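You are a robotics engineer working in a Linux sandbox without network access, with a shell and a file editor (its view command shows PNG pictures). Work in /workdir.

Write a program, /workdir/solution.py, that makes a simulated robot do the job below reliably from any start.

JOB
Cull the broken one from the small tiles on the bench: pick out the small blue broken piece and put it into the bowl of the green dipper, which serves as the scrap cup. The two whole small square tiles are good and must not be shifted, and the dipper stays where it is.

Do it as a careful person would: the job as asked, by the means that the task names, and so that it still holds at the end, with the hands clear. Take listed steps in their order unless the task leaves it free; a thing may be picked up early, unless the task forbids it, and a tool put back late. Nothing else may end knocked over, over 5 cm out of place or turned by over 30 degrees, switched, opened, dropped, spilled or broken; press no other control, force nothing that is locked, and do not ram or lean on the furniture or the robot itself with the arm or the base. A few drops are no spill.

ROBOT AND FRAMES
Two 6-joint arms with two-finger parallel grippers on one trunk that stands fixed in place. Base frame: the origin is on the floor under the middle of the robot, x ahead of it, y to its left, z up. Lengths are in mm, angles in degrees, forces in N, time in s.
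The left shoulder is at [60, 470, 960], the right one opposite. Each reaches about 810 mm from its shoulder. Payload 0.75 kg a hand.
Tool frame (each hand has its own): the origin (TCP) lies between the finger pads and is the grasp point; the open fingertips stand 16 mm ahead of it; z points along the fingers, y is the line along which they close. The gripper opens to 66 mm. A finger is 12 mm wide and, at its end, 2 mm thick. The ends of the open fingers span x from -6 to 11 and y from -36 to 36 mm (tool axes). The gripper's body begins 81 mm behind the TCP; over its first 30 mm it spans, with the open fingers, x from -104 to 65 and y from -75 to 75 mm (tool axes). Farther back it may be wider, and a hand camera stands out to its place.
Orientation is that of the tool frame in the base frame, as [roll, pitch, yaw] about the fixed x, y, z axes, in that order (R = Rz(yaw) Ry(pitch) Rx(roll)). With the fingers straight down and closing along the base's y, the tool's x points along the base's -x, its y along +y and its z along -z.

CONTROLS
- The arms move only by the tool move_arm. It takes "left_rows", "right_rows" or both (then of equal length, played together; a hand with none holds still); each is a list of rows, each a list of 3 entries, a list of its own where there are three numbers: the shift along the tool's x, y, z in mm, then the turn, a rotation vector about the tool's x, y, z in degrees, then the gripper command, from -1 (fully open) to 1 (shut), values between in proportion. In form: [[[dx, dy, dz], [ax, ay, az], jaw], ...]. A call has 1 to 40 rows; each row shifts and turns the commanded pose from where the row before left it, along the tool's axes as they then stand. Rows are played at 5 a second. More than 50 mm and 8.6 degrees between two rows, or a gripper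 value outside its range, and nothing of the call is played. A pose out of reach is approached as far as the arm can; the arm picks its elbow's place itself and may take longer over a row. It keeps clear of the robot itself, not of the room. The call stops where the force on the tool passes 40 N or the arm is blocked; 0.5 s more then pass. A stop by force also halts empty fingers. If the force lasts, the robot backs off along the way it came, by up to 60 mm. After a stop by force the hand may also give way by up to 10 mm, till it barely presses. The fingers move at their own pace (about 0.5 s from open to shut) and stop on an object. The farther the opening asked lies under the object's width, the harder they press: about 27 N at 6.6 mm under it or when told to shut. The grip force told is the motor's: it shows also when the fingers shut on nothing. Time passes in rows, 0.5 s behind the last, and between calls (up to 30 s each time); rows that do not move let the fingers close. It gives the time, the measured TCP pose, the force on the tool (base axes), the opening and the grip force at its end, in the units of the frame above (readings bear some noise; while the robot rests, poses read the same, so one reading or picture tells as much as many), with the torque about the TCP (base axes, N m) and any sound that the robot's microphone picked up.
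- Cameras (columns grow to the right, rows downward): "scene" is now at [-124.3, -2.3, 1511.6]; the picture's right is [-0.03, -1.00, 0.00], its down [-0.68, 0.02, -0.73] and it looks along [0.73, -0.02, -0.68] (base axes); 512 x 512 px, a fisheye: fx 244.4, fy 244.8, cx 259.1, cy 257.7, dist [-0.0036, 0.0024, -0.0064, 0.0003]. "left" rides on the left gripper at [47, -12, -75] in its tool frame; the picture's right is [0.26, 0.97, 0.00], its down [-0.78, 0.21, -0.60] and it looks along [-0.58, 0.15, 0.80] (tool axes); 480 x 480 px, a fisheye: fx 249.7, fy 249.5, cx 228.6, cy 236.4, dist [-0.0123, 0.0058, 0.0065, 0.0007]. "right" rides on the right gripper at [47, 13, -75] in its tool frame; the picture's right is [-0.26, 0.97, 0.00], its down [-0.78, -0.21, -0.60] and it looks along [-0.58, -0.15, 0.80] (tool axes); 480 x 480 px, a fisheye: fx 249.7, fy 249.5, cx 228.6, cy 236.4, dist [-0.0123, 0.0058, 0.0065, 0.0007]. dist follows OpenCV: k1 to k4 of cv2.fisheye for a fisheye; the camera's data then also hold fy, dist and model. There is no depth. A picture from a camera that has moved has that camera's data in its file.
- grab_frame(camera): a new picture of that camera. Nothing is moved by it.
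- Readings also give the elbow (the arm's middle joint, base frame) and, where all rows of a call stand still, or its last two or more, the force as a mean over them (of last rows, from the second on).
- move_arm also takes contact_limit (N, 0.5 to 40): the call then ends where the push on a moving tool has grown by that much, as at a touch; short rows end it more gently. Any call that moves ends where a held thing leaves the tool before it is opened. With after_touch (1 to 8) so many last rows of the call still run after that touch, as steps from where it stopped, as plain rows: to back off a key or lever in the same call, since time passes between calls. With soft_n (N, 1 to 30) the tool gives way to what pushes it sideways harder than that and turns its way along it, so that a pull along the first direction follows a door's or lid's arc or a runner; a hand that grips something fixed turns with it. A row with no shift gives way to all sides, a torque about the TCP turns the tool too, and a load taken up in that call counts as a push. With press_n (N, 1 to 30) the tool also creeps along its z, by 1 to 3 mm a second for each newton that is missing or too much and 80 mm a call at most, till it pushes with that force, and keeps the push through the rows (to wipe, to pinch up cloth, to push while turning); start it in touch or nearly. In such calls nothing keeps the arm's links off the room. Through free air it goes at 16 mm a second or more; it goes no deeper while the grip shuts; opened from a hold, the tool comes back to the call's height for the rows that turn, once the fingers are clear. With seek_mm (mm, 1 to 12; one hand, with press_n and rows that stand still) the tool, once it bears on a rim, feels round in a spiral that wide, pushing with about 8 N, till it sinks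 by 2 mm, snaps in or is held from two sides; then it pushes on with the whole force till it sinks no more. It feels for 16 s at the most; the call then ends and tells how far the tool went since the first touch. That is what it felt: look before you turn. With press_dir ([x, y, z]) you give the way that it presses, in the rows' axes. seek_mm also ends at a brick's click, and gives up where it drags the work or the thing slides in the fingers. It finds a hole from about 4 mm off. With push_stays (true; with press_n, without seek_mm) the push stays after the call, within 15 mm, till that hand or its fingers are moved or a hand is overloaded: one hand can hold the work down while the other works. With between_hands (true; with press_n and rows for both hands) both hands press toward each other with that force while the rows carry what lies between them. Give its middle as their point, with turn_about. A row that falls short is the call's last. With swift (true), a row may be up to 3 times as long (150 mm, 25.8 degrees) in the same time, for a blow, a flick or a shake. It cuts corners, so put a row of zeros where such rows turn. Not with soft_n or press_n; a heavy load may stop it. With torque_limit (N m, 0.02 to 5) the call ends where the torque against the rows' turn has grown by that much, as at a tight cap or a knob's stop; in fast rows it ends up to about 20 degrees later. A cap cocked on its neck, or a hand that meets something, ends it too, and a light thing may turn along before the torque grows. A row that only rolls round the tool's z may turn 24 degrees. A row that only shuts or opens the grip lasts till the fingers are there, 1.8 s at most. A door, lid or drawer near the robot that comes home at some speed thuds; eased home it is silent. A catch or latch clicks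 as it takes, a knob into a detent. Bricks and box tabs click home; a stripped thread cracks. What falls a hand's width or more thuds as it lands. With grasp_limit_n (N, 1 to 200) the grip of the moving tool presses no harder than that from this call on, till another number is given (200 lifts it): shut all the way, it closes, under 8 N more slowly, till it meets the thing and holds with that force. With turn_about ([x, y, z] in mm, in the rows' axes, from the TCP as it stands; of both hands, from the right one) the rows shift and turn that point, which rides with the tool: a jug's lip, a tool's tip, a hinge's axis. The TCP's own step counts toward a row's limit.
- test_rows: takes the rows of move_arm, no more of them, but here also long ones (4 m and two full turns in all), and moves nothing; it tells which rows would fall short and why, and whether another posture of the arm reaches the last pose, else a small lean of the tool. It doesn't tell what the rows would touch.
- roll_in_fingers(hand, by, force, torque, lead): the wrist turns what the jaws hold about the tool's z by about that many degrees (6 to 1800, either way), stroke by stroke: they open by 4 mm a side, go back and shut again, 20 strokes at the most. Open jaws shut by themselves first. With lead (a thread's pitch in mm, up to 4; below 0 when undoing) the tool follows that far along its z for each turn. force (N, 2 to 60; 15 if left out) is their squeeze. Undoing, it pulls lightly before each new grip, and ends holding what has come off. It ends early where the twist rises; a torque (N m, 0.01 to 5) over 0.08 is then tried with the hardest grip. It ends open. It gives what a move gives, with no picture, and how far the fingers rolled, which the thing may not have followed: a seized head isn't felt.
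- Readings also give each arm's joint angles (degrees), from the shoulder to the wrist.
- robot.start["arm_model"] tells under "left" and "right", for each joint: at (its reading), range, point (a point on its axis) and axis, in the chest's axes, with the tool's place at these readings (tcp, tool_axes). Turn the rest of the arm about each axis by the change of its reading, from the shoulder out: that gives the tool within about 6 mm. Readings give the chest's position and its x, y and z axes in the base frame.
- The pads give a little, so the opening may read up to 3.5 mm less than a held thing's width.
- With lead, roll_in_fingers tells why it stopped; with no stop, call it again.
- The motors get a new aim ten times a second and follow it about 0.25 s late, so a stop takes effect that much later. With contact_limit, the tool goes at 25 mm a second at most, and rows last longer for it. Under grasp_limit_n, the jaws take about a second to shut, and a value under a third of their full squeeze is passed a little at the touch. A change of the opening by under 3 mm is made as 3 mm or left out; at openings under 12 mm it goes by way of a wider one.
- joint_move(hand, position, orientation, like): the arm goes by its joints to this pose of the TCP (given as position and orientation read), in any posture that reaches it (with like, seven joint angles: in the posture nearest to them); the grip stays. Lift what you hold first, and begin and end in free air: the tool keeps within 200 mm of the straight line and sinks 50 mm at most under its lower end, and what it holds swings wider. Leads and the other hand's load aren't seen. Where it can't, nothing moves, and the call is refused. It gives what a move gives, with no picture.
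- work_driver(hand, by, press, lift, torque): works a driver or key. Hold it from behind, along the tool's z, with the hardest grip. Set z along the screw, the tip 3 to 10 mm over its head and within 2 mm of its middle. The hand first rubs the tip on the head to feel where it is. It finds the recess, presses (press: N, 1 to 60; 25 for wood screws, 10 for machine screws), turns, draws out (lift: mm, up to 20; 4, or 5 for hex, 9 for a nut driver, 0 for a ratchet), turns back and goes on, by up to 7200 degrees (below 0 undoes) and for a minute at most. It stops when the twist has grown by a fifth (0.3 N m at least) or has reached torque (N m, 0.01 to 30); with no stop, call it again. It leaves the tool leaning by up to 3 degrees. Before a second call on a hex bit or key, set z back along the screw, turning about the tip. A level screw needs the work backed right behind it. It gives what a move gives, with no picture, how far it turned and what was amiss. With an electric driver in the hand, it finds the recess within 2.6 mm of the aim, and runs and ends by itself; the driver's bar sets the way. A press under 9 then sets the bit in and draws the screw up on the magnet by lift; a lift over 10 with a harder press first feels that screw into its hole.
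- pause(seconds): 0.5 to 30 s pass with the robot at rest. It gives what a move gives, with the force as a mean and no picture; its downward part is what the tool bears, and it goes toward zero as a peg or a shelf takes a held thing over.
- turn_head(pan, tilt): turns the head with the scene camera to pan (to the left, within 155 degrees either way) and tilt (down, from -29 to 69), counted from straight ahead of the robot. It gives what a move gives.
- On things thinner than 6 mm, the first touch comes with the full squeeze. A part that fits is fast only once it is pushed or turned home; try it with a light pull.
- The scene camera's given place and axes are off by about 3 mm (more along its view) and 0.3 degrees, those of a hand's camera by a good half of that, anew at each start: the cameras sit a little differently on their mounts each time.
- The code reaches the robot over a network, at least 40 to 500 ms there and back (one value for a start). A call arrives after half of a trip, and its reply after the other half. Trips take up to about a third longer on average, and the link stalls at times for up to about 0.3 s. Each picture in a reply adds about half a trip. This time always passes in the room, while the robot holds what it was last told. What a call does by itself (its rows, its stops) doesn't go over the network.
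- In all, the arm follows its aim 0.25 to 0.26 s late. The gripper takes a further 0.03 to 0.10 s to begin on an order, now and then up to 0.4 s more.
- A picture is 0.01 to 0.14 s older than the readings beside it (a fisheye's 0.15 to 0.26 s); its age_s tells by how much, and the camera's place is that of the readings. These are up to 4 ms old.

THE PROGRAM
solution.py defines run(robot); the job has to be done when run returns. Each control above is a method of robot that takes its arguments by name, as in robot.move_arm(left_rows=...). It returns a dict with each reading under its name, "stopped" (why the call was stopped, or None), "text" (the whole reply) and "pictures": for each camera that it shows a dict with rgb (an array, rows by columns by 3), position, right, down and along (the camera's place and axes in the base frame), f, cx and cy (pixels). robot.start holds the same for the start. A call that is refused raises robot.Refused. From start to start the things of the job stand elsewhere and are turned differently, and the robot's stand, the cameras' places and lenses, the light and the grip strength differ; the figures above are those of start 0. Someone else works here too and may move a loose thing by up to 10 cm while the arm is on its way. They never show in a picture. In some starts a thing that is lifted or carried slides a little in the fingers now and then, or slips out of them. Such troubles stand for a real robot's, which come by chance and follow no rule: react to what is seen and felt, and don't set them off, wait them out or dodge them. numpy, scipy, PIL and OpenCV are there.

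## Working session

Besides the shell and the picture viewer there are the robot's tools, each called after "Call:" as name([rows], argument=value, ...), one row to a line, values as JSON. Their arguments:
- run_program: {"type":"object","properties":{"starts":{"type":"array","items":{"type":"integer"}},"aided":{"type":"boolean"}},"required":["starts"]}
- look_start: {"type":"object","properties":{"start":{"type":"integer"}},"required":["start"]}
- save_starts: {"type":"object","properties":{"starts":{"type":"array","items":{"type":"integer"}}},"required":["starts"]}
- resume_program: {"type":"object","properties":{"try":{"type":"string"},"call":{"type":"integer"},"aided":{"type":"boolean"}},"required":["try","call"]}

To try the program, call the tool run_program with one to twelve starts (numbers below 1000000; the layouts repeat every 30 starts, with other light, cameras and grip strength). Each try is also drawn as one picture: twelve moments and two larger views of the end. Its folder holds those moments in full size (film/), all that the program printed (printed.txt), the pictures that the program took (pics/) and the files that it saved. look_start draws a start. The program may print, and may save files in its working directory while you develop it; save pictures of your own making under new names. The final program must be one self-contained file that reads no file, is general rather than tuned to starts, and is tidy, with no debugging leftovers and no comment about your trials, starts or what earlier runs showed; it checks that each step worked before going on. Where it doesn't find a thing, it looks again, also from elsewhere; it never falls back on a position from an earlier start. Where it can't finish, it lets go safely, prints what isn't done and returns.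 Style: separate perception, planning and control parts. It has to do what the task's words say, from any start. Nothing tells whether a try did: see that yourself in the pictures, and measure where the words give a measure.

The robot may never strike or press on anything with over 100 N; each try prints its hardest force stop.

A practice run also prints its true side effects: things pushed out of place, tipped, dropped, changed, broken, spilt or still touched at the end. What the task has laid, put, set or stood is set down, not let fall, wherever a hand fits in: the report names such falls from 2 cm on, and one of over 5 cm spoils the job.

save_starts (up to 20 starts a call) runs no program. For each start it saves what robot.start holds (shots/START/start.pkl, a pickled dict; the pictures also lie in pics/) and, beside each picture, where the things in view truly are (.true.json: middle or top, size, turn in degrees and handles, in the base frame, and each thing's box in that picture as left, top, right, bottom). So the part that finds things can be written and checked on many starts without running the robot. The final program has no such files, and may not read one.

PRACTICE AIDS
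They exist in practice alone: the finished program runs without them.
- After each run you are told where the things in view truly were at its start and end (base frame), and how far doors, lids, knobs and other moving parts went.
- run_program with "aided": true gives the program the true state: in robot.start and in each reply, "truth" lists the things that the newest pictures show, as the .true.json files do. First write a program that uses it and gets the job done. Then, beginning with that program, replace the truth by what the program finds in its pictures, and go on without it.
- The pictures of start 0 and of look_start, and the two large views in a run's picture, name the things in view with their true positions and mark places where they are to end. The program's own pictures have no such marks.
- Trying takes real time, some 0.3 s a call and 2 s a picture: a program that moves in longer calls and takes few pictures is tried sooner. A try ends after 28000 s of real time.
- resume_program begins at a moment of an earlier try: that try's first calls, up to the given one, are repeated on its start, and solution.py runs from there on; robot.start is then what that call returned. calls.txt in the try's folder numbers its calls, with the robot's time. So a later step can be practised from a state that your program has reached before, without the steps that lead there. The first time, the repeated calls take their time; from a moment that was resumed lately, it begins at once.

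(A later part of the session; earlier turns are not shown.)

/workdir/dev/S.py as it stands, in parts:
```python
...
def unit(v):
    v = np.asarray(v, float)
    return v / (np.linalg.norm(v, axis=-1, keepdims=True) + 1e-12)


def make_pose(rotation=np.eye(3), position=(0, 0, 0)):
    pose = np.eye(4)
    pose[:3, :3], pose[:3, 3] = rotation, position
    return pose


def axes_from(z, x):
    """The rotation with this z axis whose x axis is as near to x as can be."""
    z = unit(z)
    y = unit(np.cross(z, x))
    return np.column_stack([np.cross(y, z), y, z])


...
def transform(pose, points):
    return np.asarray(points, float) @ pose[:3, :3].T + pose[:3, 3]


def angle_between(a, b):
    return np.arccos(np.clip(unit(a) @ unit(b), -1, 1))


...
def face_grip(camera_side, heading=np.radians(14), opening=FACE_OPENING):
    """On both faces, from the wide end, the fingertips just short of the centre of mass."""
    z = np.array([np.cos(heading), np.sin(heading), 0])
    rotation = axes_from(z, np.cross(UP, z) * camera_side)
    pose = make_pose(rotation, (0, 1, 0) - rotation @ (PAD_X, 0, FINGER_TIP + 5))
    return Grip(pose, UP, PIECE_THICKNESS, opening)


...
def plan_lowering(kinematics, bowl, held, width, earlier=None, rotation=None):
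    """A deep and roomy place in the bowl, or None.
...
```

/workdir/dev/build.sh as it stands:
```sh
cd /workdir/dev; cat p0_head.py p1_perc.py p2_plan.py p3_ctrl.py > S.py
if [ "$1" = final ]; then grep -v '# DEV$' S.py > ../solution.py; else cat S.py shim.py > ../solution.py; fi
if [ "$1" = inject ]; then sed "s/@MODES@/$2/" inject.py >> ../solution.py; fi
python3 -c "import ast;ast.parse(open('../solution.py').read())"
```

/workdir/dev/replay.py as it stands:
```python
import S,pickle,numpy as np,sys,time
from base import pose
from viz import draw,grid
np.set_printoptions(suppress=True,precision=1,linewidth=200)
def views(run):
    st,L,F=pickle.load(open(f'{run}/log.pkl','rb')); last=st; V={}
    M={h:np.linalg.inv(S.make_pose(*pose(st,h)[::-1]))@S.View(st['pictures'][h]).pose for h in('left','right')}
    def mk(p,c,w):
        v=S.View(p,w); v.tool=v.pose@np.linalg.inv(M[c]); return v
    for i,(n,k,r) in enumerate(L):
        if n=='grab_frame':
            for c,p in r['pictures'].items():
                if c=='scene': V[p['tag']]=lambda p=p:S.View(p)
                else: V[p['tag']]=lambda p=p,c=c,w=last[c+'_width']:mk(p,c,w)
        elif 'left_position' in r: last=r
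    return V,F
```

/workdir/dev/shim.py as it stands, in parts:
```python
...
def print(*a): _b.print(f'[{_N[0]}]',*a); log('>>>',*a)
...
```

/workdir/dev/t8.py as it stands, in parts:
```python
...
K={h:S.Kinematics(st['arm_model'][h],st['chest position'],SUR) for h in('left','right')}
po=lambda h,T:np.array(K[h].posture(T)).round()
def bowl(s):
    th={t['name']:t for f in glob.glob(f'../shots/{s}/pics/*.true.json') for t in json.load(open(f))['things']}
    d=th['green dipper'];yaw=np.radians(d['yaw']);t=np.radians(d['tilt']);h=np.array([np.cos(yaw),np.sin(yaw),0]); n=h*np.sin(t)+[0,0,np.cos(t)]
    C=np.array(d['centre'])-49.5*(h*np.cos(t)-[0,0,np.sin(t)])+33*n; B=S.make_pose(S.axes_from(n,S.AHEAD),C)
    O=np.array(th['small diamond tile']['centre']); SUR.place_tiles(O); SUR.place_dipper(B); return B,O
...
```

```bash
cd /workdir/dev; python3 t65.py '026*' | cut -c1-170; cat > t81.py <<'E'
import S,numpy as np,sys,drop
from t8 import *
for s in map(int,sys.argv[1:]):
    B,O=bowl(s); C=B[:3,3]; n=B[:3,2]; hd=S.unit(n*(1,1,0)); Di=np.linalg.inv(S.make_pose(S.axes_from(S.UP,hd),C))
    for h in(4,14,24,34,44):
      o=f'{s} h{h:2d}'
      for cs in(-1,1):
        H=np.linalg.inv(S.face_grip(cs,np.radians(h)).pose);l=S.plan_lowering(K['left'],B,H,18); T=l.tool; Q=Di@T@H; c=S.transform(Q,np.c_[S.PIECE_OUTLINE,np.zeros(4)])
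        o+=' | c%4.0f d%3.0f r%3.0f roll %4.0f view %2.0f head %3.0f sh %3.0f %3.0f bl %3.0f %3.0f'%(l.cost,l.depth,l.room,po('left',T)[3],np.degrees(S.angle_between(S.transform(T,S.CAMERA)-C,n)),np.degrees(np.arctan2(abs((c[2]-c[1])[1]),(c[2]-c[1])[0])),c[1,0],c[1,2],c[2,0],c[2,2])
      print(o)
E
python3 t81.py 14 22 27 0 8 1 2
```

```text
026_start420   L 0 COM [ -2.   3. -12.] sharp [-16.   2. -49.] blunt [ 12.  28. -17.] back [ 9.  7. 13.] heel [ -9. -22.  11.] off-plane  54 facetilt -18 gap 11 tilt 24
026_start422   L 2 COM [ -2.  -2. -24.] sharp [-25.  16. -50.] blunt [  4. -23. -43.] back [ 15. -18.  -9.] heel [ 4. 10.  8.] off-plane  52 facetilt  19 gap 7 tilt 20
026_start425   L 5 COM [ -4.   3. -23.] sharp [-35.  19. -40.] blunt [  4. -10. -47.] back [ 18. -11. -13.] heel [ 3.  7. 12.] off-plane  34 facetilt  12 gap 6 tilt 38
026_start428   L 8 COM [ -2.  -2. -14.] sharp [-21.  -6. -48.] blunt [ 22.   6. -28.] back [15.  2.  8.] heel [-17.  -8.  17.] off-plane  17 facetilt  -3 gap 9 tilt 22
026_start430   L10 COM [ -3.  -6. -15.] sharp [-18.  -6. -51.] blunt [ 20. -21. -24.] back [11. -8.  9.] heel [-18.  10.  12.] off-plane  29 facetilt  12 gap 9 tilt 21
026_start434   L14 COM [  2.  -4. -17.] sharp [-13.   5. -52.] blunt [ 23. -19. -28.] back [ 15. -12.   7.] heel [-13.   7.  14.] off-plane  34 facetilt   2 gap 7 tilt 24
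026_start464   L14 COM [-4. -4. -7.] sharp [-21.  -7. -43.] blunt [ 22.  -4. -19.] back [11. -3. 16.] heel [-23.  -4.  23.] off-plane   2 facetilt   3 gap 15 tilt 24
026_start440   L20 COM [ -2.   1. -13.] sharp [-19.  -3. -48.] blunt [ 21.  15. -24.] back [13.  6. 10.] heel [-16. -11.  17.] off-plane  28 facetilt  -7 gap 10 tilt 18
026_start442   L22 COM [-1. -1. -9.] sharp [-13.  -4. -46.] blunt [ 22. -18. -14.] back [10. -1. 17.] heel [-19.  17.  15.] off-plane  33 facetilt  13 gap 15 tilt 20
026_start472   L22 COM [-1. -3. -9.] sharp [-14.  -7. -46.] blunt [ 21. -21. -14.] back [11. -3. 16.] heel [-17.  16.  15.] off-plane  34 facetilt  16 gap 15 tilt 20
026_start443   L23 COM [  1.  -4. -19.] sharp [-16.   5. -54.] blunt [ 19. -22. -31.] back [ 15. -12.   3.] heel [-9. 11. 11.] off-plane  41 facetilt   8 gap 6 tilt 18
026_start447   L27 COM [-3.  1. -7.] sharp [-16.   1. -44.] blunt [ 19.  18. -14.] back [ 9.  3. 18.] heel [-19. -16.  19.] off-plane  34 facetilt -11 gap 16 tilt 22
14 h 4 | c -21 d 11 r  6 roll    1 view 68 head   0 sh -15 -48 bl  23 -17 | c -32 d 11 r  6 roll  159 view 15 head  10 sh -14 -48 bl  22 -16
14 h14 | c -22 d  7 r  7 roll    1 view 69 head   0 sh -19 -43 bl  22 -17 | c -34 d  8 r  6 roll  156 view 17 head  14 sh -18 -44 bl  22 -17
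14 h24 | c -20 d  8 r  7 roll   -1 view 70 head   1 sh -22 -42 bl  23 -22 | c -33 d  9 r  7 roll  153 view 18 head  16 sh -20 -43 bl  22 -22
14 h34 | c -19 d  9 r  7 roll   -1 view 71 head   1 sh -25 -40 bl  22 -26 | c -33 d 10 r  7 roll  152 view 18 head  18 sh -23 -41 bl  22 -26
14 h44 | c -19 d 11 r  7 roll    0 view 72 head   0 sh -26 -37 bl  22 -31 | c -33 d 11 r  7 roll  145 view 18 head  23 sh -23 -38 bl  22 -30
22 h 4 | c -28 d 11 r  6 roll   -0 view 66 head   1 sh -16 -48 bl  23 -18 | c -37 d 11 r  6 roll -157 view 13 head  12 sh -15 -48 bl  22 -17
22 h14 | c -28 d  9 r  7 roll   -0 view 67 head   1 sh -20 -45 bl  23 -20 | c -38 d 10 r  7 roll  155 view 15 head  15 sh -19 -45 bl  22 -20
22 h24 | c -27 d  9 r  7 roll   -1 view 69 head   1 sh -23 -42 bl  22 -24 | c -38 d 10 r  7 roll -150 view 16 head  19 sh -21 -44 bl  22 -23
22 h34 | c -27 d 11 r  7 roll    1 view 70 head   1 sh -26 -40 bl  22 -29 | c -38 d 11 r  7 roll -148 view 16 head  21 sh -22 -41 bl  22 -28
22 h44 | c -27 d 13 r  8 roll   -1 view 70 head   1 sh -27 -38 bl  22 -34 | c -40 d 13 r  7 roll -153 view 15 head  19 sh -25 -38 bl  21 -34
27 h 4 | c -27 d  9 r  7 roll   -5 view 69 head  17 sh -14 -46 bl  19 -12 | c -38 d 10 r  7 roll  160 view 15 head  28 sh -12 -48 bl  18 -12
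27 h14 | c -27 d  9 r  8 roll   -8 view 70 head  23 sh -16 -45 bl  20 -15 | c -40 d 11 r  8 roll  159 view 15 head  33 sh -14 -47 bl  19 -17
27 h24 | c -26 d 10 r  8 roll  -15 view 72 head  31 sh -16 -44 bl  20 -20 | c -41 d 11 r  8 roll  158 view 16 head  36 sh -15 -46 bl  19 -21
27 h34 | c -26 d  5 r  6 roll   75 view 47 head  46 sh -13 -15 bl  19 -30 | c -40 d 11 r  7 roll  157 view 17 head  39 sh -17 -43 bl  18 -25
27 h44 | c -25 d  7 r  4 roll   81 view 47 head  46 sh -13 -13 bl  18 -33 | c -35 d 11 r  6 roll  156 view 18 head  42 sh -18 -40 bl  17 -29
0 h 4 | c -41 d 10 r  9 roll   -2 view 65 head  34 sh -16 -47 bl  14 -13 | c -48 d 11 r  8 roll -160 view 10 head  20 sh -17 -47 bl  19 -16
0 h14 | c -41 d 12 r  9 roll    2 view 66 head  37 sh -17 -48 bl  16 -20 | c -48 d 11 r  9 roll -160 view 11 head  24 sh -19 -47 bl  19 -20
0 h24 | c -39 d 12 r  9 roll    3 view 67 head  39 sh -18 -46 bl  16 -24 | c -47 d 12 r  9 roll -159 view 12 head  28 sh -20 -45 bl  20 -25
0 h34 | c -40 d  8 r  7 roll   84 view 44 head  32 sh -21 -17 bl  18 -33 | c -46 d 12 r  9 roll -159 view 13 head  31 sh -21 -42 bl  19 -28
0 h44 | c -36 d 10 r  5 roll   84 view 45 head  27 sh -25 -13 bl  14 -36 | c -41 d 12 r  8 roll -156 view 15 head  31 sh -24 -38 bl  18 -31
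8 h 4 | c -46 d 12 r  9 roll  -20 view 62 head  21 sh -17 -49 bl  20 -19 | c -52 d 16 r  8 roll  158 view  5 head  23 sh -17 -52 bl  20 -23
8 h14 | c -46 d 14 r  9 roll  -17 view 63 head  22 sh -20 -48 bl  21 -26 | c -54 d 18 r  8 roll  156 view  4 head  28 sh -18 -52 bl  20 -30
8 h24 | c -48 d 13 r  8 roll   61 view 43 head  51 sh -12 -34 bl  18 -36 | c -55 d 17 r  9 roll  152 view  5 head  33 sh -19 -49 bl  20 -32
8 h34 | c -48 d 14 r  7 roll   65 view 46 head  51 sh -14 -31 bl  16 -39 | c -55 d 21 r  7 roll  157 view  4 head  32 sh -22 -48 bl  19 -40
8 h44 | c -43 d 10 r  7 roll   60 view 45 head  45 sh -18 -18 bl  13 -37 | c -49 d 24 r  5 roll  157 view  4 head  33 sh -25 -46 bl  16 -47
1 h 4 | c -67 d 20 r 11 roll   12 view 47 head  46 sh -19 -53 bl  11 -31 | c -65 d 21 r 11 roll -100 view 29 head  16 sh -28 -48 bl  19 -40
1 h14 | c -67 d 24 r 10 roll   70 view 41 head   6 sh -30 -47 bl  19 -45 | c -69 d 26 r 10 roll  -72 view 31 head  39 sh -22 -50 bl  17 -47
1 h24 | c -67 d 24 r 10 roll   14 view 53 head  53 sh -20 -53 bl   9 -42 | c -68 d 25 r  9 roll  -63 view 32 head  46 sh -21 -45 bl  13 -50
1 h34 | c -64 d 27 r  8 roll    7 view 54 head  61 sh -20 -52 bl   4 -48 | c -65 d 26 r  7 roll  -69 view 33 head  40 sh -28 -38 bl   8 -53
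1 h44 | c -58 d 29 r  6 roll    7 view 57 head  63 sh -19 -49 bl   3 -53 | c -60 d 28 r  6 roll -148 view  9 head  42 sh -31 -45 bl   5 -53
2 h 4 | c -68 d 21 r 11 roll  -50 view 42 head  57 sh -20 -53 bl   4 -32 | c -70 d 25 r 10 roll   11 view 42 head  53 sh -26 -49 bl   4 -46
2 h14 | c -69 d 23 r 11 roll  -71 view 38 head  40 sh -34 -47 bl   4 -43 | c -71 d 26 r 10 roll   15 view 41 head  50 sh -28 -45 bl   4 -50
2 h24 | c -68 d 26 r  9 roll  -73 view 43 head  43 sh -33 -47 bl   3 -47 | c -69 d 26 r 10 roll   79 view 30 head  15 sh -43 -41 bl   4 -51
2 h34 | c -65 d 29 r  7 roll -114 view 41 head   6 sh -43 -39 bl   3 -56 | c -65 d 30 r  7 roll   75 view 30 head  16 sh -42 -41 bl   3 -56
2 h44 | c -54 d 27 r  5 roll -131 view 43 head   6 sh -40 -31 bl   3 -54 | c -56 d 21 r  7 roll   72 view 19 head  19 sh -41 -30 bl   3 -47
```

```bash
cd /workdir/dev; sh build.sh final; cd ..; python3 - <<'E'
import ast,re,collections
s=open('solution.py').read(); t=ast.parse(s)
words=collections.Counter(re.findall(r'[A-Za-z_]\w*',s))
defs=set()
for n in ast.walk(t):
    if isinstance(n,(ast.FunctionDef,ast.ClassDef)): defs.add(n.name)
    if isinstance(n,ast.Name) and isinstance(n.ctx,ast.Store): defs.add(n.id)
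    if isinstance(n,ast.Attribute) and isinstance(n.ctx,ast.Store): defs.add(n.attr)
    if isinstance(n,ast.alias): defs.add(n.asname or n.name)
    if isinstance(n,ast.arg): defs.add(n.arg)
print('once',[d for d in defs if words[d]<2])
for f in ast.walk(t):
    if isinstance(f,ast.FunctionDef):
        st={n.id for n in ast.walk(f) if isinstance(n,ast.Name) and isinstance(n.ctx,ast.Store)}|{a.arg for a in f.args.args}
        ld={n.id for n in ast.walk(f) if isinstance(n,ast.Name) and isinstance(n.ctx,ast.Load)}
        u=st-ld-{'_','self'}
        if u: print(f.name,u)
L=s.split('\n'); print(len(L),max(map(len,L)),collections.Counter(len(l)//5*5 for l in L if len(l)>100))
print([ (i+1,L[i-2:i+1]) for i,l in enumerate(L) if l.startswith('# -----') and L[i+1].startswith('# ') ][:5])
print(re.findall(r'.*(?:log\(|DEV|open\(|pickle|truth).*',s)); print(repr(s[-200:]))
E
```

```text
once []
1569 116 Counter({100: 38, 105: 25, 110: 13, 115: 3})
[(17, ['from scipy.spatial.transform import Rotation', '', '# ----------------------------------------------------------------------------------']), (120, ['', '', '# ----------------------------------------------------------------------------------']), (609, ['    blue = (blueness(colours, 80) > 0.1) & (colours[:, 1] < 238) & (colours[:, 2] > colours[:, 1])', '    return blue.sum() > 120', '# ----------------------------------------------------------------------------------']), (1108, ['', '', '# ----------------------------------------------------------------------------------'])]
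['        tone = np.log(colour + 30)']
'     print("Not done: the hands could not be brought clear.")\n    print("The broken piece lies in the dipper\'s bowl." if done\n          else "Not done: the broken piece is not in the dipper\'s bowl.")\n'
```

```bash
cd /workdir/dev; tail -c 80 p1_perc.py | od -c | tail -3; printf '\n\n' >> p1_perc.py; sh build.sh final; sed -n 604,614p ../solution.py; python3 - <<'E'
import re
s=open('../solution.py').read()
print(len(re.findall(r'\n\n\n\n',s)), [m.start() for m in re.finditer(r'[ \t]+\n',s)])
print([l for l in s.split('\n') if '#' in l and not l.startswith('# ---')].__len__())
E
cp ../solution.py final_a.py
```

```text
0000060   D   E   V  \n                   r   e   t   u   r   n       b
0000100   l   u   e   .   s   u   m   (   )       >       1   2   0  \n
0000120
    columns, rows = view.project(mouth[~view.hides(mouth)]).round().astype(int).T
    colours = cv2.blur(view.rgb, (3, 3))[rows, columns]
    # Glare on the green looks pale blue, since the green is the first to be clipped.
    blue = (blueness(colours, 80) > 0.1) & (colours[:, 1] < 238) & (colours[:, 2] > colours[:, 1])
    return blue.sum() > 120


# ----------------------------------------------------------------------------------
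# Planning
# ----------------------------------------------------------------------------------

0 []
62
```

Call:
run_program(starts=[451,453,454,456,457,459,461,462,463,465,466,467])

```text
start 451: the program ran to its end; ended at 155 s after 80 calls; force stops 0; side effects: none; picture: runs/027_start451/film.png
truly, at the start (base frame, mm): broken tile piece middle [503.0, -132.0, 891.0], turned -90.0 degrees; green dipper middle [498.0, 71.0, 871.0], turned -113.0 degrees; small diamond tile middle [500.0, -130.0, 874.0], turned -90.0 degrees; small flower tile middle [500.0, -130.0, 858.0], turned -90.0 degrees; stirring stick middle [610.0, -196.0, 1006.0], turned -115.0 degrees; ladle middle [481.0, 382.0, 973.0], turned 99.0 degrees; grey rag middle [699.0, -263.0, 1017.0], turned -120.0 degrees; round wooden lid middle [750.0, -170.0, 986.0], turned -90.0 degrees
truly, at the end (base frame, mm): broken tile piece middle [513.0, 99.0, 876.0], turned 47.0 degrees; green dipper middle [498.0, 69.0, 871.0], turned -113.0 degrees; ladle middle [481.0, 382.0, 973.0], turned 99.0 degrees; stirring stick middle [610.0, -196.0, 1006.0], turned -115.0 degrees; small diamond tile middle [500.0, -130.0, 874.0], turned -90.0 degrees; slurry basin middle [533.0, 447.0, 959.0], turned -90.0 degrees; small flower tile middle [500.0, -130.0, 858.0], turned -90.0 degrees; wooden lath middle [535.0, -490.0, 858.0], turned -102.0 degrees; grey rag middle [699.0, -263.0, 1017.0], turned -120.0 degrees
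The broken piece lies in the dipper's bowl.

start 453: the program ran to its end; ended at 167 s after 78 calls; force stops 0; side effects: none; picture: runs/027_start453/film.png
truly, at the start (base frame, mm): broken tile piece middle [553.0, -132.0, 891.0], turned -90.0 degrees; green dipper middle [568.0, 57.0, 871.0], turned 34.0 degrees; small diamond tile middle [550.0, -130.0, 874.0], turned -90.0 degrees; small flower tile middle [550.0, -130.0, 858.0], turned -90.0 degrees; stirring stick middle [660.0, -196.0, 1006.0], turned -115.0 degrees; ladle middle [531.0, 382.0, 973.0], turned 99.0 degrees
truly, at the end (base frame, mm): broken tile piece middle [544.0, 29.0, 877.0], turned -180.0 degrees; green dipper middle [569.0, 55.0, 871.0], turned 37.0 degrees; ladle middle [531.0, 382.0, 973.0], turned 99.0 degrees; small diamond tile middle [550.0, -130.0, 874.0], turned -90.0 degrees; slurry basin middle [583.0, 447.0, 959.0], turned -90.0 degrees; stirring stick middle [660.0, -196.0, 1006.0], turned -115.0 degrees; small flower tile middle [550.0, -130.0, 858.0], turned -90.0 degrees
The broken piece lies in the dipper's bowl.

start 454: the program ran to its end; ended at 144 s after 84 calls; force stops 0; side effects: none; picture: runs/027_start454/film.png
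truly, at the start (base frame, mm): broken tile piece middle [453.0, -132.0, 891.0], turned -90.0 degrees; green dipper middle [444.0, 93.0, 871.0], turned 68.0 degrees; stirring stick middle [560.0, -196.0, 1006.0], turned -115.0 degrees; small diamond tile middle [450.0, -130.0, 874.0], turned -90.0 degrees; small flower tile middle [450.0, -130.0, 858.0], turned -90.0 degrees; grey rag middle [649.0, -263.0, 1017.0], turned -120.0 degrees; ladle middle [431.0, 382.0, 973.0], turned 99.0 degrees; round wooden lid middle [700.0, -170.0, 986.0], turned -90.0 degrees; wooden lath middle [485.0, -490.0, 858.0], turned -102.0 degrees
truly, at the end (base frame, mm): broken tile piece middle [434.0, 59.0, 877.0], turned -152.0 degrees; green dipper middle [445.0, 91.0, 871.0], turned 70.0 degrees; ladle middle [431.0, 382.0, 973.0], turned 99.0 degrees; stirring stick middle [560.0, -196.0, 1006.0], turned -115.0 degrees; slurry basin middle [483.0, 447.0, 959.0], turned -90.0 degrees; small diamond tile middle [450.0, -130.0, 874.0], turned -90.0 degrees; small flower tile middle [450.0, -130.0, 858.0], turned -90.0 degrees; grey rag middle [649.0, -263.0, 1017.0], turned -120.0 degrees; wooden lath middle [485.0, -490.0, 858.0], turned -102.0 degrees
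The broken piece lies in the dipper's bowl.

start 456: the program ran to its end; ended at 151 s after 80 calls; force stops 0; side effects: none; picture: runs/027_start456/film.png
truly, at the start (base frame, mm): broken tile piece middle [453.0, -132.0, 891.0], turned -90.0 degrees; green dipper middle [483.0, 43.0, 871.0], turned -107.0 degrees; stirring stick middle [560.0, -196.0, 1006.0], turned -115.0 degrees; small diamond tile middle [450.0, -130.0, 874.0], turned -90.0 degrees; small flower tile middle [450.0, -130.0, 858.0], turned -90.0 degrees; grey rag middle [649.0, -263.0, 1017.0], turned -120.0 degrees; ladle middle [431.0, 382.0, 973.0], turned 99.0 degrees; round wooden lid middle [700.0, -170.0, 986.0], turned -90.0 degrees; rusty corner iron middle [708.0, -45.0, 1016.0], turned -78.0 degrees; wooden lath middle [485.0, -490.0, 858.0], turned -102.0 degrees; slurry basin middle [483.0, 447.0, 959.0], turned -90.0 degrees
truly, at the end (base frame, mm): broken tile piece middle [496.0, 73.0, 876.0], turned 54.0 degrees; green dipper middle [483.0, 42.0, 871.0], turned -107.0 degrees; ladle middle [431.0, 382.0, 973.0], turned 99.0 degrees; stirring stick middle [560.0, -196.0, 1006.0], turned -115.0 degrees; small diamond tile middle [450.0, -130.0, 874.0], turned -90.0 degrees; slurry basin middle [483.0, 447.0, 959.0], turned -90.0 degrees; small flower tile middle [450.0, -130.0, 858.0], turned -90.0 degrees; grey rag middle [649.0, -263.0, 1017.0], turned -120.0 degrees; wooden lath middle [485.0, -490.0, 858.0], turned -102.0 degrees
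The broken piece lies in the dipper's bowl.

start 457: the program ran to its end; ended at 189 s after 86 calls; force stops 0; side effects: none; picture: runs/027_start457/film.png
truly, at the start (base frame, mm): broken tile piece middle [453.0, -182.0, 891.0], turned -90.0 degrees; green dipper middle [457.0, 3.0, 871.0], turned -125.0 degrees; small diamond tile middle [450.0, -180.0, 874.0], turned -90.0 degrees; stirring stick middle [560.0, -246.0, 1006.0], turned -115.0 degrees; small flower tile middle [450.0, -180.0, 858.0], turned -90.0 degrees; ladle middle [431.0, 332.0, 973.0], turned 99.0 degrees; grey rag middle [649.0, -313.0, 1017.0], turned -120.0 degrees; slurry basin middle [483.0, 397.0, 959.0], turned -90.0 degrees; round wooden lid middle [700.0, -220.0, 986.0], turned -90.0 degrees; rusty corner iron middle [708.0, -95.0, 1016.0], turned -78.0 degrees
truly, at the end (base frame, mm): broken tile piece middle [489.0, 23.0, 876.0], turned 91.0 degrees; green dipper middle [458.0, -1.0, 872.0], turned -130.0 degrees; ladle middle [431.0, 332.0, 973.0], turned 99.0 degrees; stirring stick middle [560.0, -246.0, 1006.0], turned -115.0 degrees; slurry basin middle [483.0, 397.0, 959.0], turned -90.0 degrees; small diamond tile middle [450.0, -180.0, 874.0], turned -90.0 degrees; small flower tile middle [450.0, -180.0, 858.0], turned -90.0 degrees; grey rag middle [649.0, -313.0, 1017.0], turned -120.0 degrees; wooden lath middle [485.0, -540.0, 858.0], turned -102.0 degrees
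The broken piece lies in the dipper's bowl.

start 459: the program ran to its end; ended at 150 s after 80 calls; force stops 0; side effects: none; picture: runs/027_start459/film.png
truly, at the start (base frame, mm): broken tile piece middle [503.0, -132.0, 891.0], turned -90.0 degrees; green dipper middle [494.0, 101.0, 871.0], turned 63.0 degrees; small diamond tile middle [500.0, -130.0, 874.0], turned -90.0 degrees; small flower tile middle [500.0, -130.0, 858.0], turned -90.0 degrees; stirring stick middle [610.0, -196.0, 1006.0], turned -115.0 degrees; ladle middle [481.0, 382.0, 973.0], turned 99.0 degrees; grey rag middle [699.0, -263.0, 1017.0], turned -120.0 degrees
truly, at the end (base frame, mm): broken tile piece middle [477.0, 72.0, 876.0], turned -65.0 degrees; green dipper middle [493.0, 100.0, 871.0], turned 64.0 degrees; ladle middle [481.0, 382.0, 973.0], turned 99.0 degrees; stirring stick middle [610.0, -196.0, 1006.0], turned -115.0 degrees; small diamond tile middle [500.0, -130.0, 874.0], turned -90.0 degrees; slurry basin middle [533.0, 447.0, 959.0], turned -90.0 degrees; small flower tile middle [500.0, -130.0, 858.0], turned -90.0 degrees; wooden lath middle [535.0, -490.0, 858.0], turned -102.0 degrees; grey rag middle [699.0, -263.0, 1017.0], turned -120.0 degrees
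The broken piece lies in the dipper's bowl.

start 461: the program ran to its end; ended at 177 s after 81 calls; force stops 0; side effects: none; picture: runs/027_start461/film.png
truly, at the start (base frame, mm): broken tile piece middle [453.0, -183.0, 891.0], turned -90.0 degrees; green dipper middle [483.0, 26.0, 871.0], turned 95.0 degrees; small diamond tile middle [450.0, -180.0, 874.0], turned -90.0 degrees; stirring stick middle [560.0, -247.0, 1006.0], turned -115.0 degrees; small flower tile middle [450.0, -180.0, 858.0], turned -90.0 degrees; ladle middle [431.0, 332.0, 973.0], turned 99.0 degrees; grey rag middle [649.0, -314.0, 1017.0], turned -120.0 degrees; round wooden lid middle [700.0, -220.0, 986.0], turned -90.0 degrees; rusty corner iron middle [708.0, -95.0, 1016.0], turned -78.0 degrees; slurry basin middle [483.0, 397.0, 959.0], turned -90.0 degrees
truly, at the end (base frame, mm): broken tile piece middle [476.0, -11.0, 876.0], turned -35.0 degrees; green dipper middle [480.0, 25.0, 872.0], turned 91.0 degrees; ladle middle [431.0, 332.0, 973.0], turned 99.0 degrees; stirring stick middle [560.0, -247.0, 1006.0], turned -115.0 degrees; slurry basin middle [483.0, 397.0, 959.0], turned -90.0 degrees; small diamond tile middle [450.0, -180.0, 874.0], turned -90.0 degrees; small flower tile middle [450.0, -180.0, 858.0], turned -90.0 degrees; grey rag middle [649.0, -314.0, 1017.0], turned -120.0 degrees; wooden lath middle [485.0, -540.0, 858.0], turned -102.0 degrees; round wooden lid middle [700.0, -220.0, 986.0], turned -90.0 degrees
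The broken piece lies in the dipper's bowl.

start 462: the program ran to its end; ended at 139 s after 74 calls; force stops 0; side effects: none; picture: runs/027_start462/film.png
truly, at the start (base frame, mm): broken tile piece middle [503.0, -132.0, 891.0], turned -90.0 degrees; green dipper middle [498.0, 90.0, 871.0], turned 116.0 degrees; small diamond tile middle [500.0, -130.0, 874.0], turned -90.0 degrees; small flower tile middle [500.0, -130.0, 858.0], turned -90.0 degrees; stirring stick middle [610.0, -196.0, 1006.0], turned -115.0 degrees; ladle middle [481.0, 382.0, 973.0], turned 99.0 degrees; grey rag middle [699.0, -263.0, 1017.0], turned -120.0 degrees
truly, at the end (base frame, mm): broken tile piece middle [510.0, 55.0, 877.0], turned -27.0 degrees; green dipper middle [499.0, 89.0, 871.0], turned 116.0 degrees; ladle middle [481.0, 382.0, 973.0], turned 99.0 degrees; stirring stick middle [610.0, -196.0, 1006.0], turned -115.0 degrees; small diamond tile middle [500.0, -130.0, 874.0], turned -90.0 degrees; slurry basin middle [533.0, 447.0, 959.0], turned -90.0 degrees; small flower tile middle [500.0, -130.0, 858.0], turned -90.0 degrees; wooden lath middle [535.0, -490.0, 858.0], turned -102.0 degrees; grey rag middle [699.0, -263.0, 1017.0], turned -120.0 degrees
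The broken piece lies in the dipper's bowl.

start 463: the program ran to its end; ended at 203 s after 82 calls; force stops 0; side effects: none; picture: runs/027_start463/film.png
truly, at the start (base frame, mm): broken tile piece middle [503.0, -183.0, 891.0], turned -90.0 degrees; green dipper middle [501.0, 10.0, 871.0], turned -136.0 degrees; small diamond tile middle [500.0, -180.0, 874.0], turned -90.0 degrees; small flower tile middle [500.0, -180.0, 858.0], turned -90.0 degrees; stirring stick middle [610.0, -247.0, 1006.0], turned -115.0 degrees; ladle middle [481.0, 331.0, 973.0], turned 99.0 degrees; slurry basin middle [533.0, 397.0, 959.0], turned -90.0 degrees; grey rag middle [699.0, -314.0, 1017.0], turned -120.0 degrees
truly, at the end (base frame, mm): broken tile piece middle [522.0, 35.0, 876.0], turned 65.0 degrees; green dipper middle [499.0, 10.0, 871.0], turned -133.0 degrees; ladle middle [481.0, 331.0, 973.0], turned 99.0 degrees; slurry basin middle [533.0, 397.0, 959.0], turned -90.0 degrees; small diamond tile middle [500.0, -180.0, 874.0], turned -90.0 degrees; stirring stick middle [610.0, -247.0, 1006.0], turned -115.0 degrees; small flower tile middle [500.0, -180.0, 858.0], turned -90.0 degrees; grey rag middle [699.0, -314.0, 1017.0], turned -120.0 degrees
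The broken piece lies in the dipper's bowl.

start 465: the program ran to its end; ended at 181 s after 89 calls; force stops 0; side effects: none; picture: runs/027_start465/film.png
truly, at the start (base frame, mm): broken tile piece middle [503.0, -182.0, 891.0], turned -90.0 degrees; green dipper middle [482.0, 43.0, 871.0], turned 76.0 degrees; small diamond tile middle [500.0, -180.0, 874.0], turned -90.0 degrees; small flower tile middle [500.0, -180.0, 858.0], turned -90.0 degrees; stirring stick middle [610.0, -246.0, 1006.0], turned -115.0 degrees; ladle middle [481.0, 332.0, 973.0], turned 99.0 degrees; grey rag middle [699.0, -313.0, 1017.0], turned -120.0 degrees; slurry basin middle [533.0, 397.0, 959.0], turned -90.0 degrees
truly, at the end (base frame, mm): broken tile piece middle [463.0, 11.0, 876.0], turned -56.0 degrees; green dipper middle [478.0, 44.0, 872.0], turned 73.0 degrees; ladle middle [481.0, 332.0, 973.0], turned 99.0 degrees; small diamond tile middle [500.0, -180.0, 874.0], turned -90.0 degrees; stirring stick middle [610.0, -246.0, 1006.0], turned -115.0 degrees; slurry basin middle [533.0, 397.0, 959.0], turned -90.0 degrees; small flower tile middle [500.0, -180.0, 858.0], turned -90.0 degrees; grey rag middle [699.0, -313.0, 1017.0], turned -120.0 degrees
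The broken piece lies in the dipper's bowl.

start 466: the program ran to its end; ended at 146 s after 76 calls; force stops 0; side effects: none; picture: runs/027_start466/film.png
truly, at the start (base frame, mm): broken tile piece middle [503.0, -132.0, 891.0], turned -90.0 degrees; green dipper middle [546.0, 73.0, 871.0], turned -100.0 degrees; small diamond tile middle [500.0, -130.0, 874.0], turned -90.0 degrees; small flower tile middle [500.0, -130.0, 858.0], turned -90.0 degrees; stirring stick middle [610.0, -196.0, 1006.0], turned -115.0 degrees; ladle middle [481.0, 382.0, 973.0], turned 99.0 degrees
truly, at the end (base frame, mm): broken tile piece middle [556.0, 107.0, 879.0], turned 39.0 degrees; green dipper middle [546.0, 73.0, 871.0], turned -100.0 degrees; ladle middle [481.0, 382.0, 973.0], turned 99.0 degrees; stirring stick middle [610.0, -196.0, 1006.0], turned -115.0 degrees; small diamond tile middle [500.0, -130.0, 874.0], turned -90.0 degrees; slurry basin middle [533.0, 447.0, 959.0], turned -90.0 degrees; small flower tile middle [500.0, -130.0, 858.0], turned -90.0 degrees; wooden lath middle [535.0, -490.0, 858.0], turned -102.0 degrees; grey rag middle [699.0, -263.0, 1017.0], turned -120.0 degrees
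The broken piece lies in the dipper's bowl.

start 467: the program ran to its end; ended at 165 s after 82 calls; force stops 0; side effects: none; picture: runs/027_start467/film.png
truly, at the start (base frame, mm): broken tile piece middle [503.0, -133.0, 891.0], turned -90.0 degrees; green dipper middle [520.0, 106.0, 871.0], turned 105.0 degrees; small diamond tile middle [500.0, -130.0, 874.0], turned -90.0 degrees; stirring stick middle [610.0, -197.0, 1006.0], turned -115.0 degrees; small flower tile middle [500.0, -130.0, 858.0], turned -90.0 degrees; ladle middle [481.0, 381.0, 973.0], turned 99.0 degrees; grey rag middle [699.0, -264.0, 1017.0], turned -120.0 degrees
truly, at the end (base frame, mm): broken tile piece middle [522.0, 69.0, 877.0], turned -25.0 degrees; green dipper middle [518.0, 103.0, 872.0], turned 101.0 degrees; ladle middle [481.0, 381.0, 973.0], turned 99.0 degrees; stirring stick middle [610.0, -197.0, 1006.0], turned -115.0 degrees; slurry basin middle [533.0, 447.0, 959.0], turned -90.0 degrees; small diamond tile middle [500.0, -130.0, 874.0], turned -90.0 degrees; small flower tile middle [500.0, -130.0, 858.0], turned -90.0 degrees; grey rag middle [699.0, -264.0, 1017.0], turned -120.0 degrees; wooden lath middle [535.0, -490.0, 858.0], turned -102.0 degrees
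The broken piece lies in the dipper's bowl.
```

View /workdir/runs/027_start457/film.png

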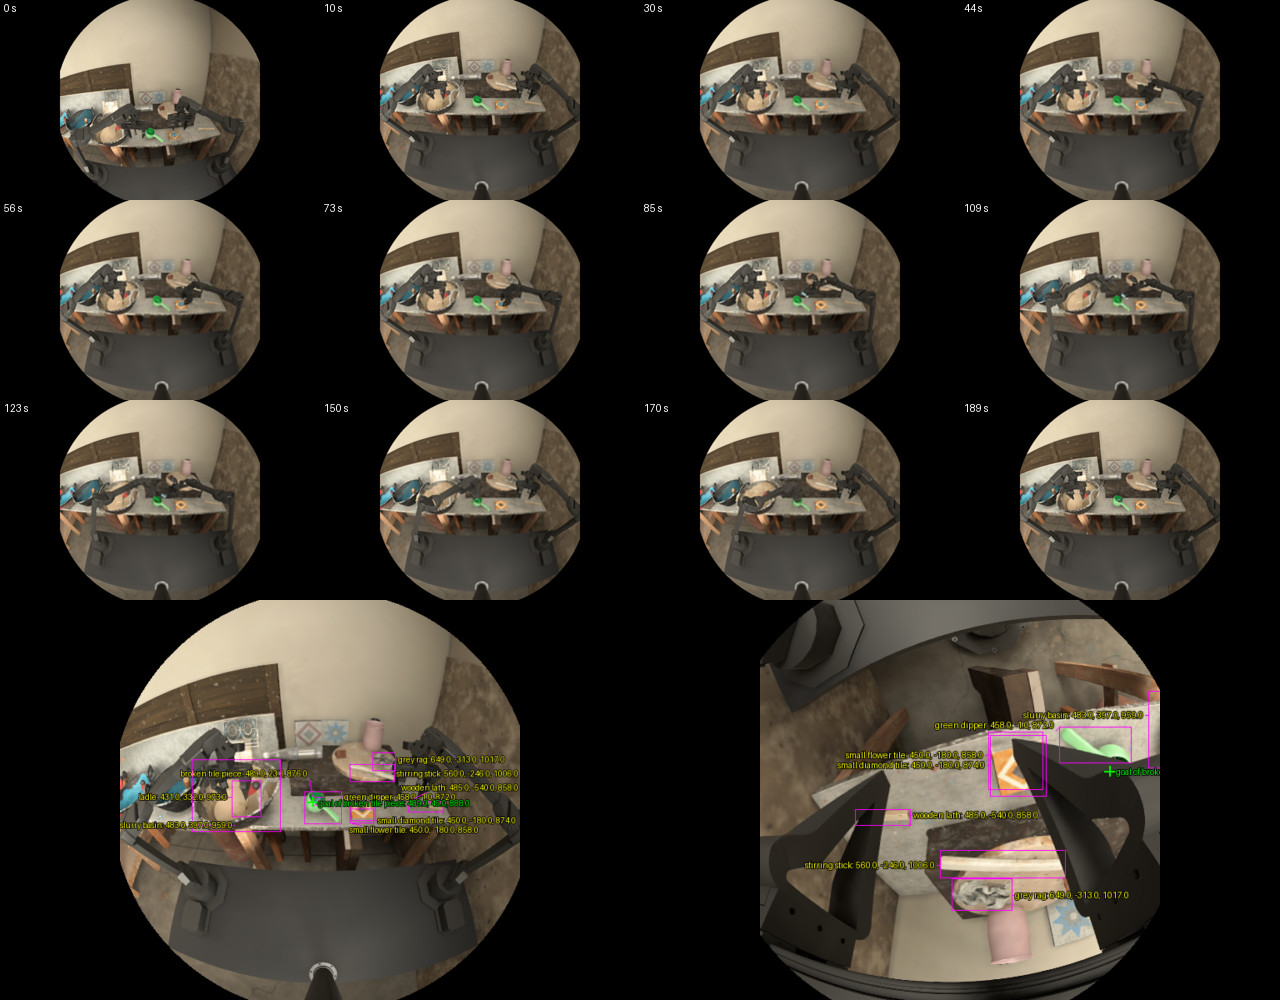

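```bash
cd /workdir/dev; cat inject.py
```

```text
# ---- fault injection (development only) ----
_MODES='@MODES@'
_S={'mode':None,'done':False,'arm':None}
def _once(m):
    if _S['mode']==m and not _S['done']:
        _S['done']=True; print('INJECT',m); return True
def _drop(arm):
    arm._play([[[0,0,0],[0,0,0],-.9]]*3); arm._play(arm._still(3))
_play0=Arm._play
def _play(s,rows):
    if _S['arm'] is s and len(rows)>10:
        _S['arm']=None; k=int(len(rows)*_S['at'])
        if _S['mode'] in 'BD':
            rows=[[d,a,-.9 if k<=i<k+3 else j] for i,(d,a,j) in enumerate(rows)]
        else:
            s.robot.move_arm(**{s.name+'_rows':s._still(4)},grasp_limit_n=1); _play0(s,rows)
            s._read(s.robot.move_arm(**{s.name+'_rows':s._still(4)},grasp_limit_n=200)); return
    _play0(s,rows)
Arm._play=_play
_ho=Job.hand_over
def _hand_over(s,g):
    if _once('A'): _drop(g)
    if _once('B') or _once('H'): _S['arm']=g
    _ho(s,g)
    if _once('C'): _drop(s.other(g))
    if _once('D') or _once('I'): _S['arm']=s.other(g)
    if _once('E'): s.bowl=nudged(s.bowl,_S['d']*(55+45*_S['at']))
    if _once('F'): s.bowl=nudged(s.bowl,_S['d']*(15+35*_S['at']))
Job.hand_over=_hand_over
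_cd=Approach.come_down
def _come_down(s):
    if _once('G'): s.piece=nudged(s.piece,_S['d']*(10+25*_S['at']))
    _cd(s)
Approach.come_down=_come_down
_pg=possible_grips
def possible_grips(piece):
    for c,g in _pg(piece): yield c-(300 if _S['mode']=='L' and piece[2,3]>875 and g.width==50 else 0),g
_run2=run
def run(robot):
    r=np.random.default_rng(int(robot.start['pictures']['scene']['rgb'].sum()))
    a=r.uniform(1.6,4.7); _S.update(mode=_MODES[r.integers(len(_MODES))],at=r.uniform(.3,.9),d=np.array([np.cos(a),np.sin(a),0]))
    _run2(robot)
```

```bash
cd /workdir/dev; sh build.sh inject ABCDEFHI; tail -3 ../solution.py
```

```text
    r=np.random.default_rng(int(robot.start['pictures']['scene']['rgb'].sum()))
    a=r.uniform(1.6,4.7); _S.update(mode=_MODES[r.integers(len(_MODES))],at=r.uniform(.3,.9),d=np.array([np.cos(a),np.sin(a),0]))
    _run2(robot)
```

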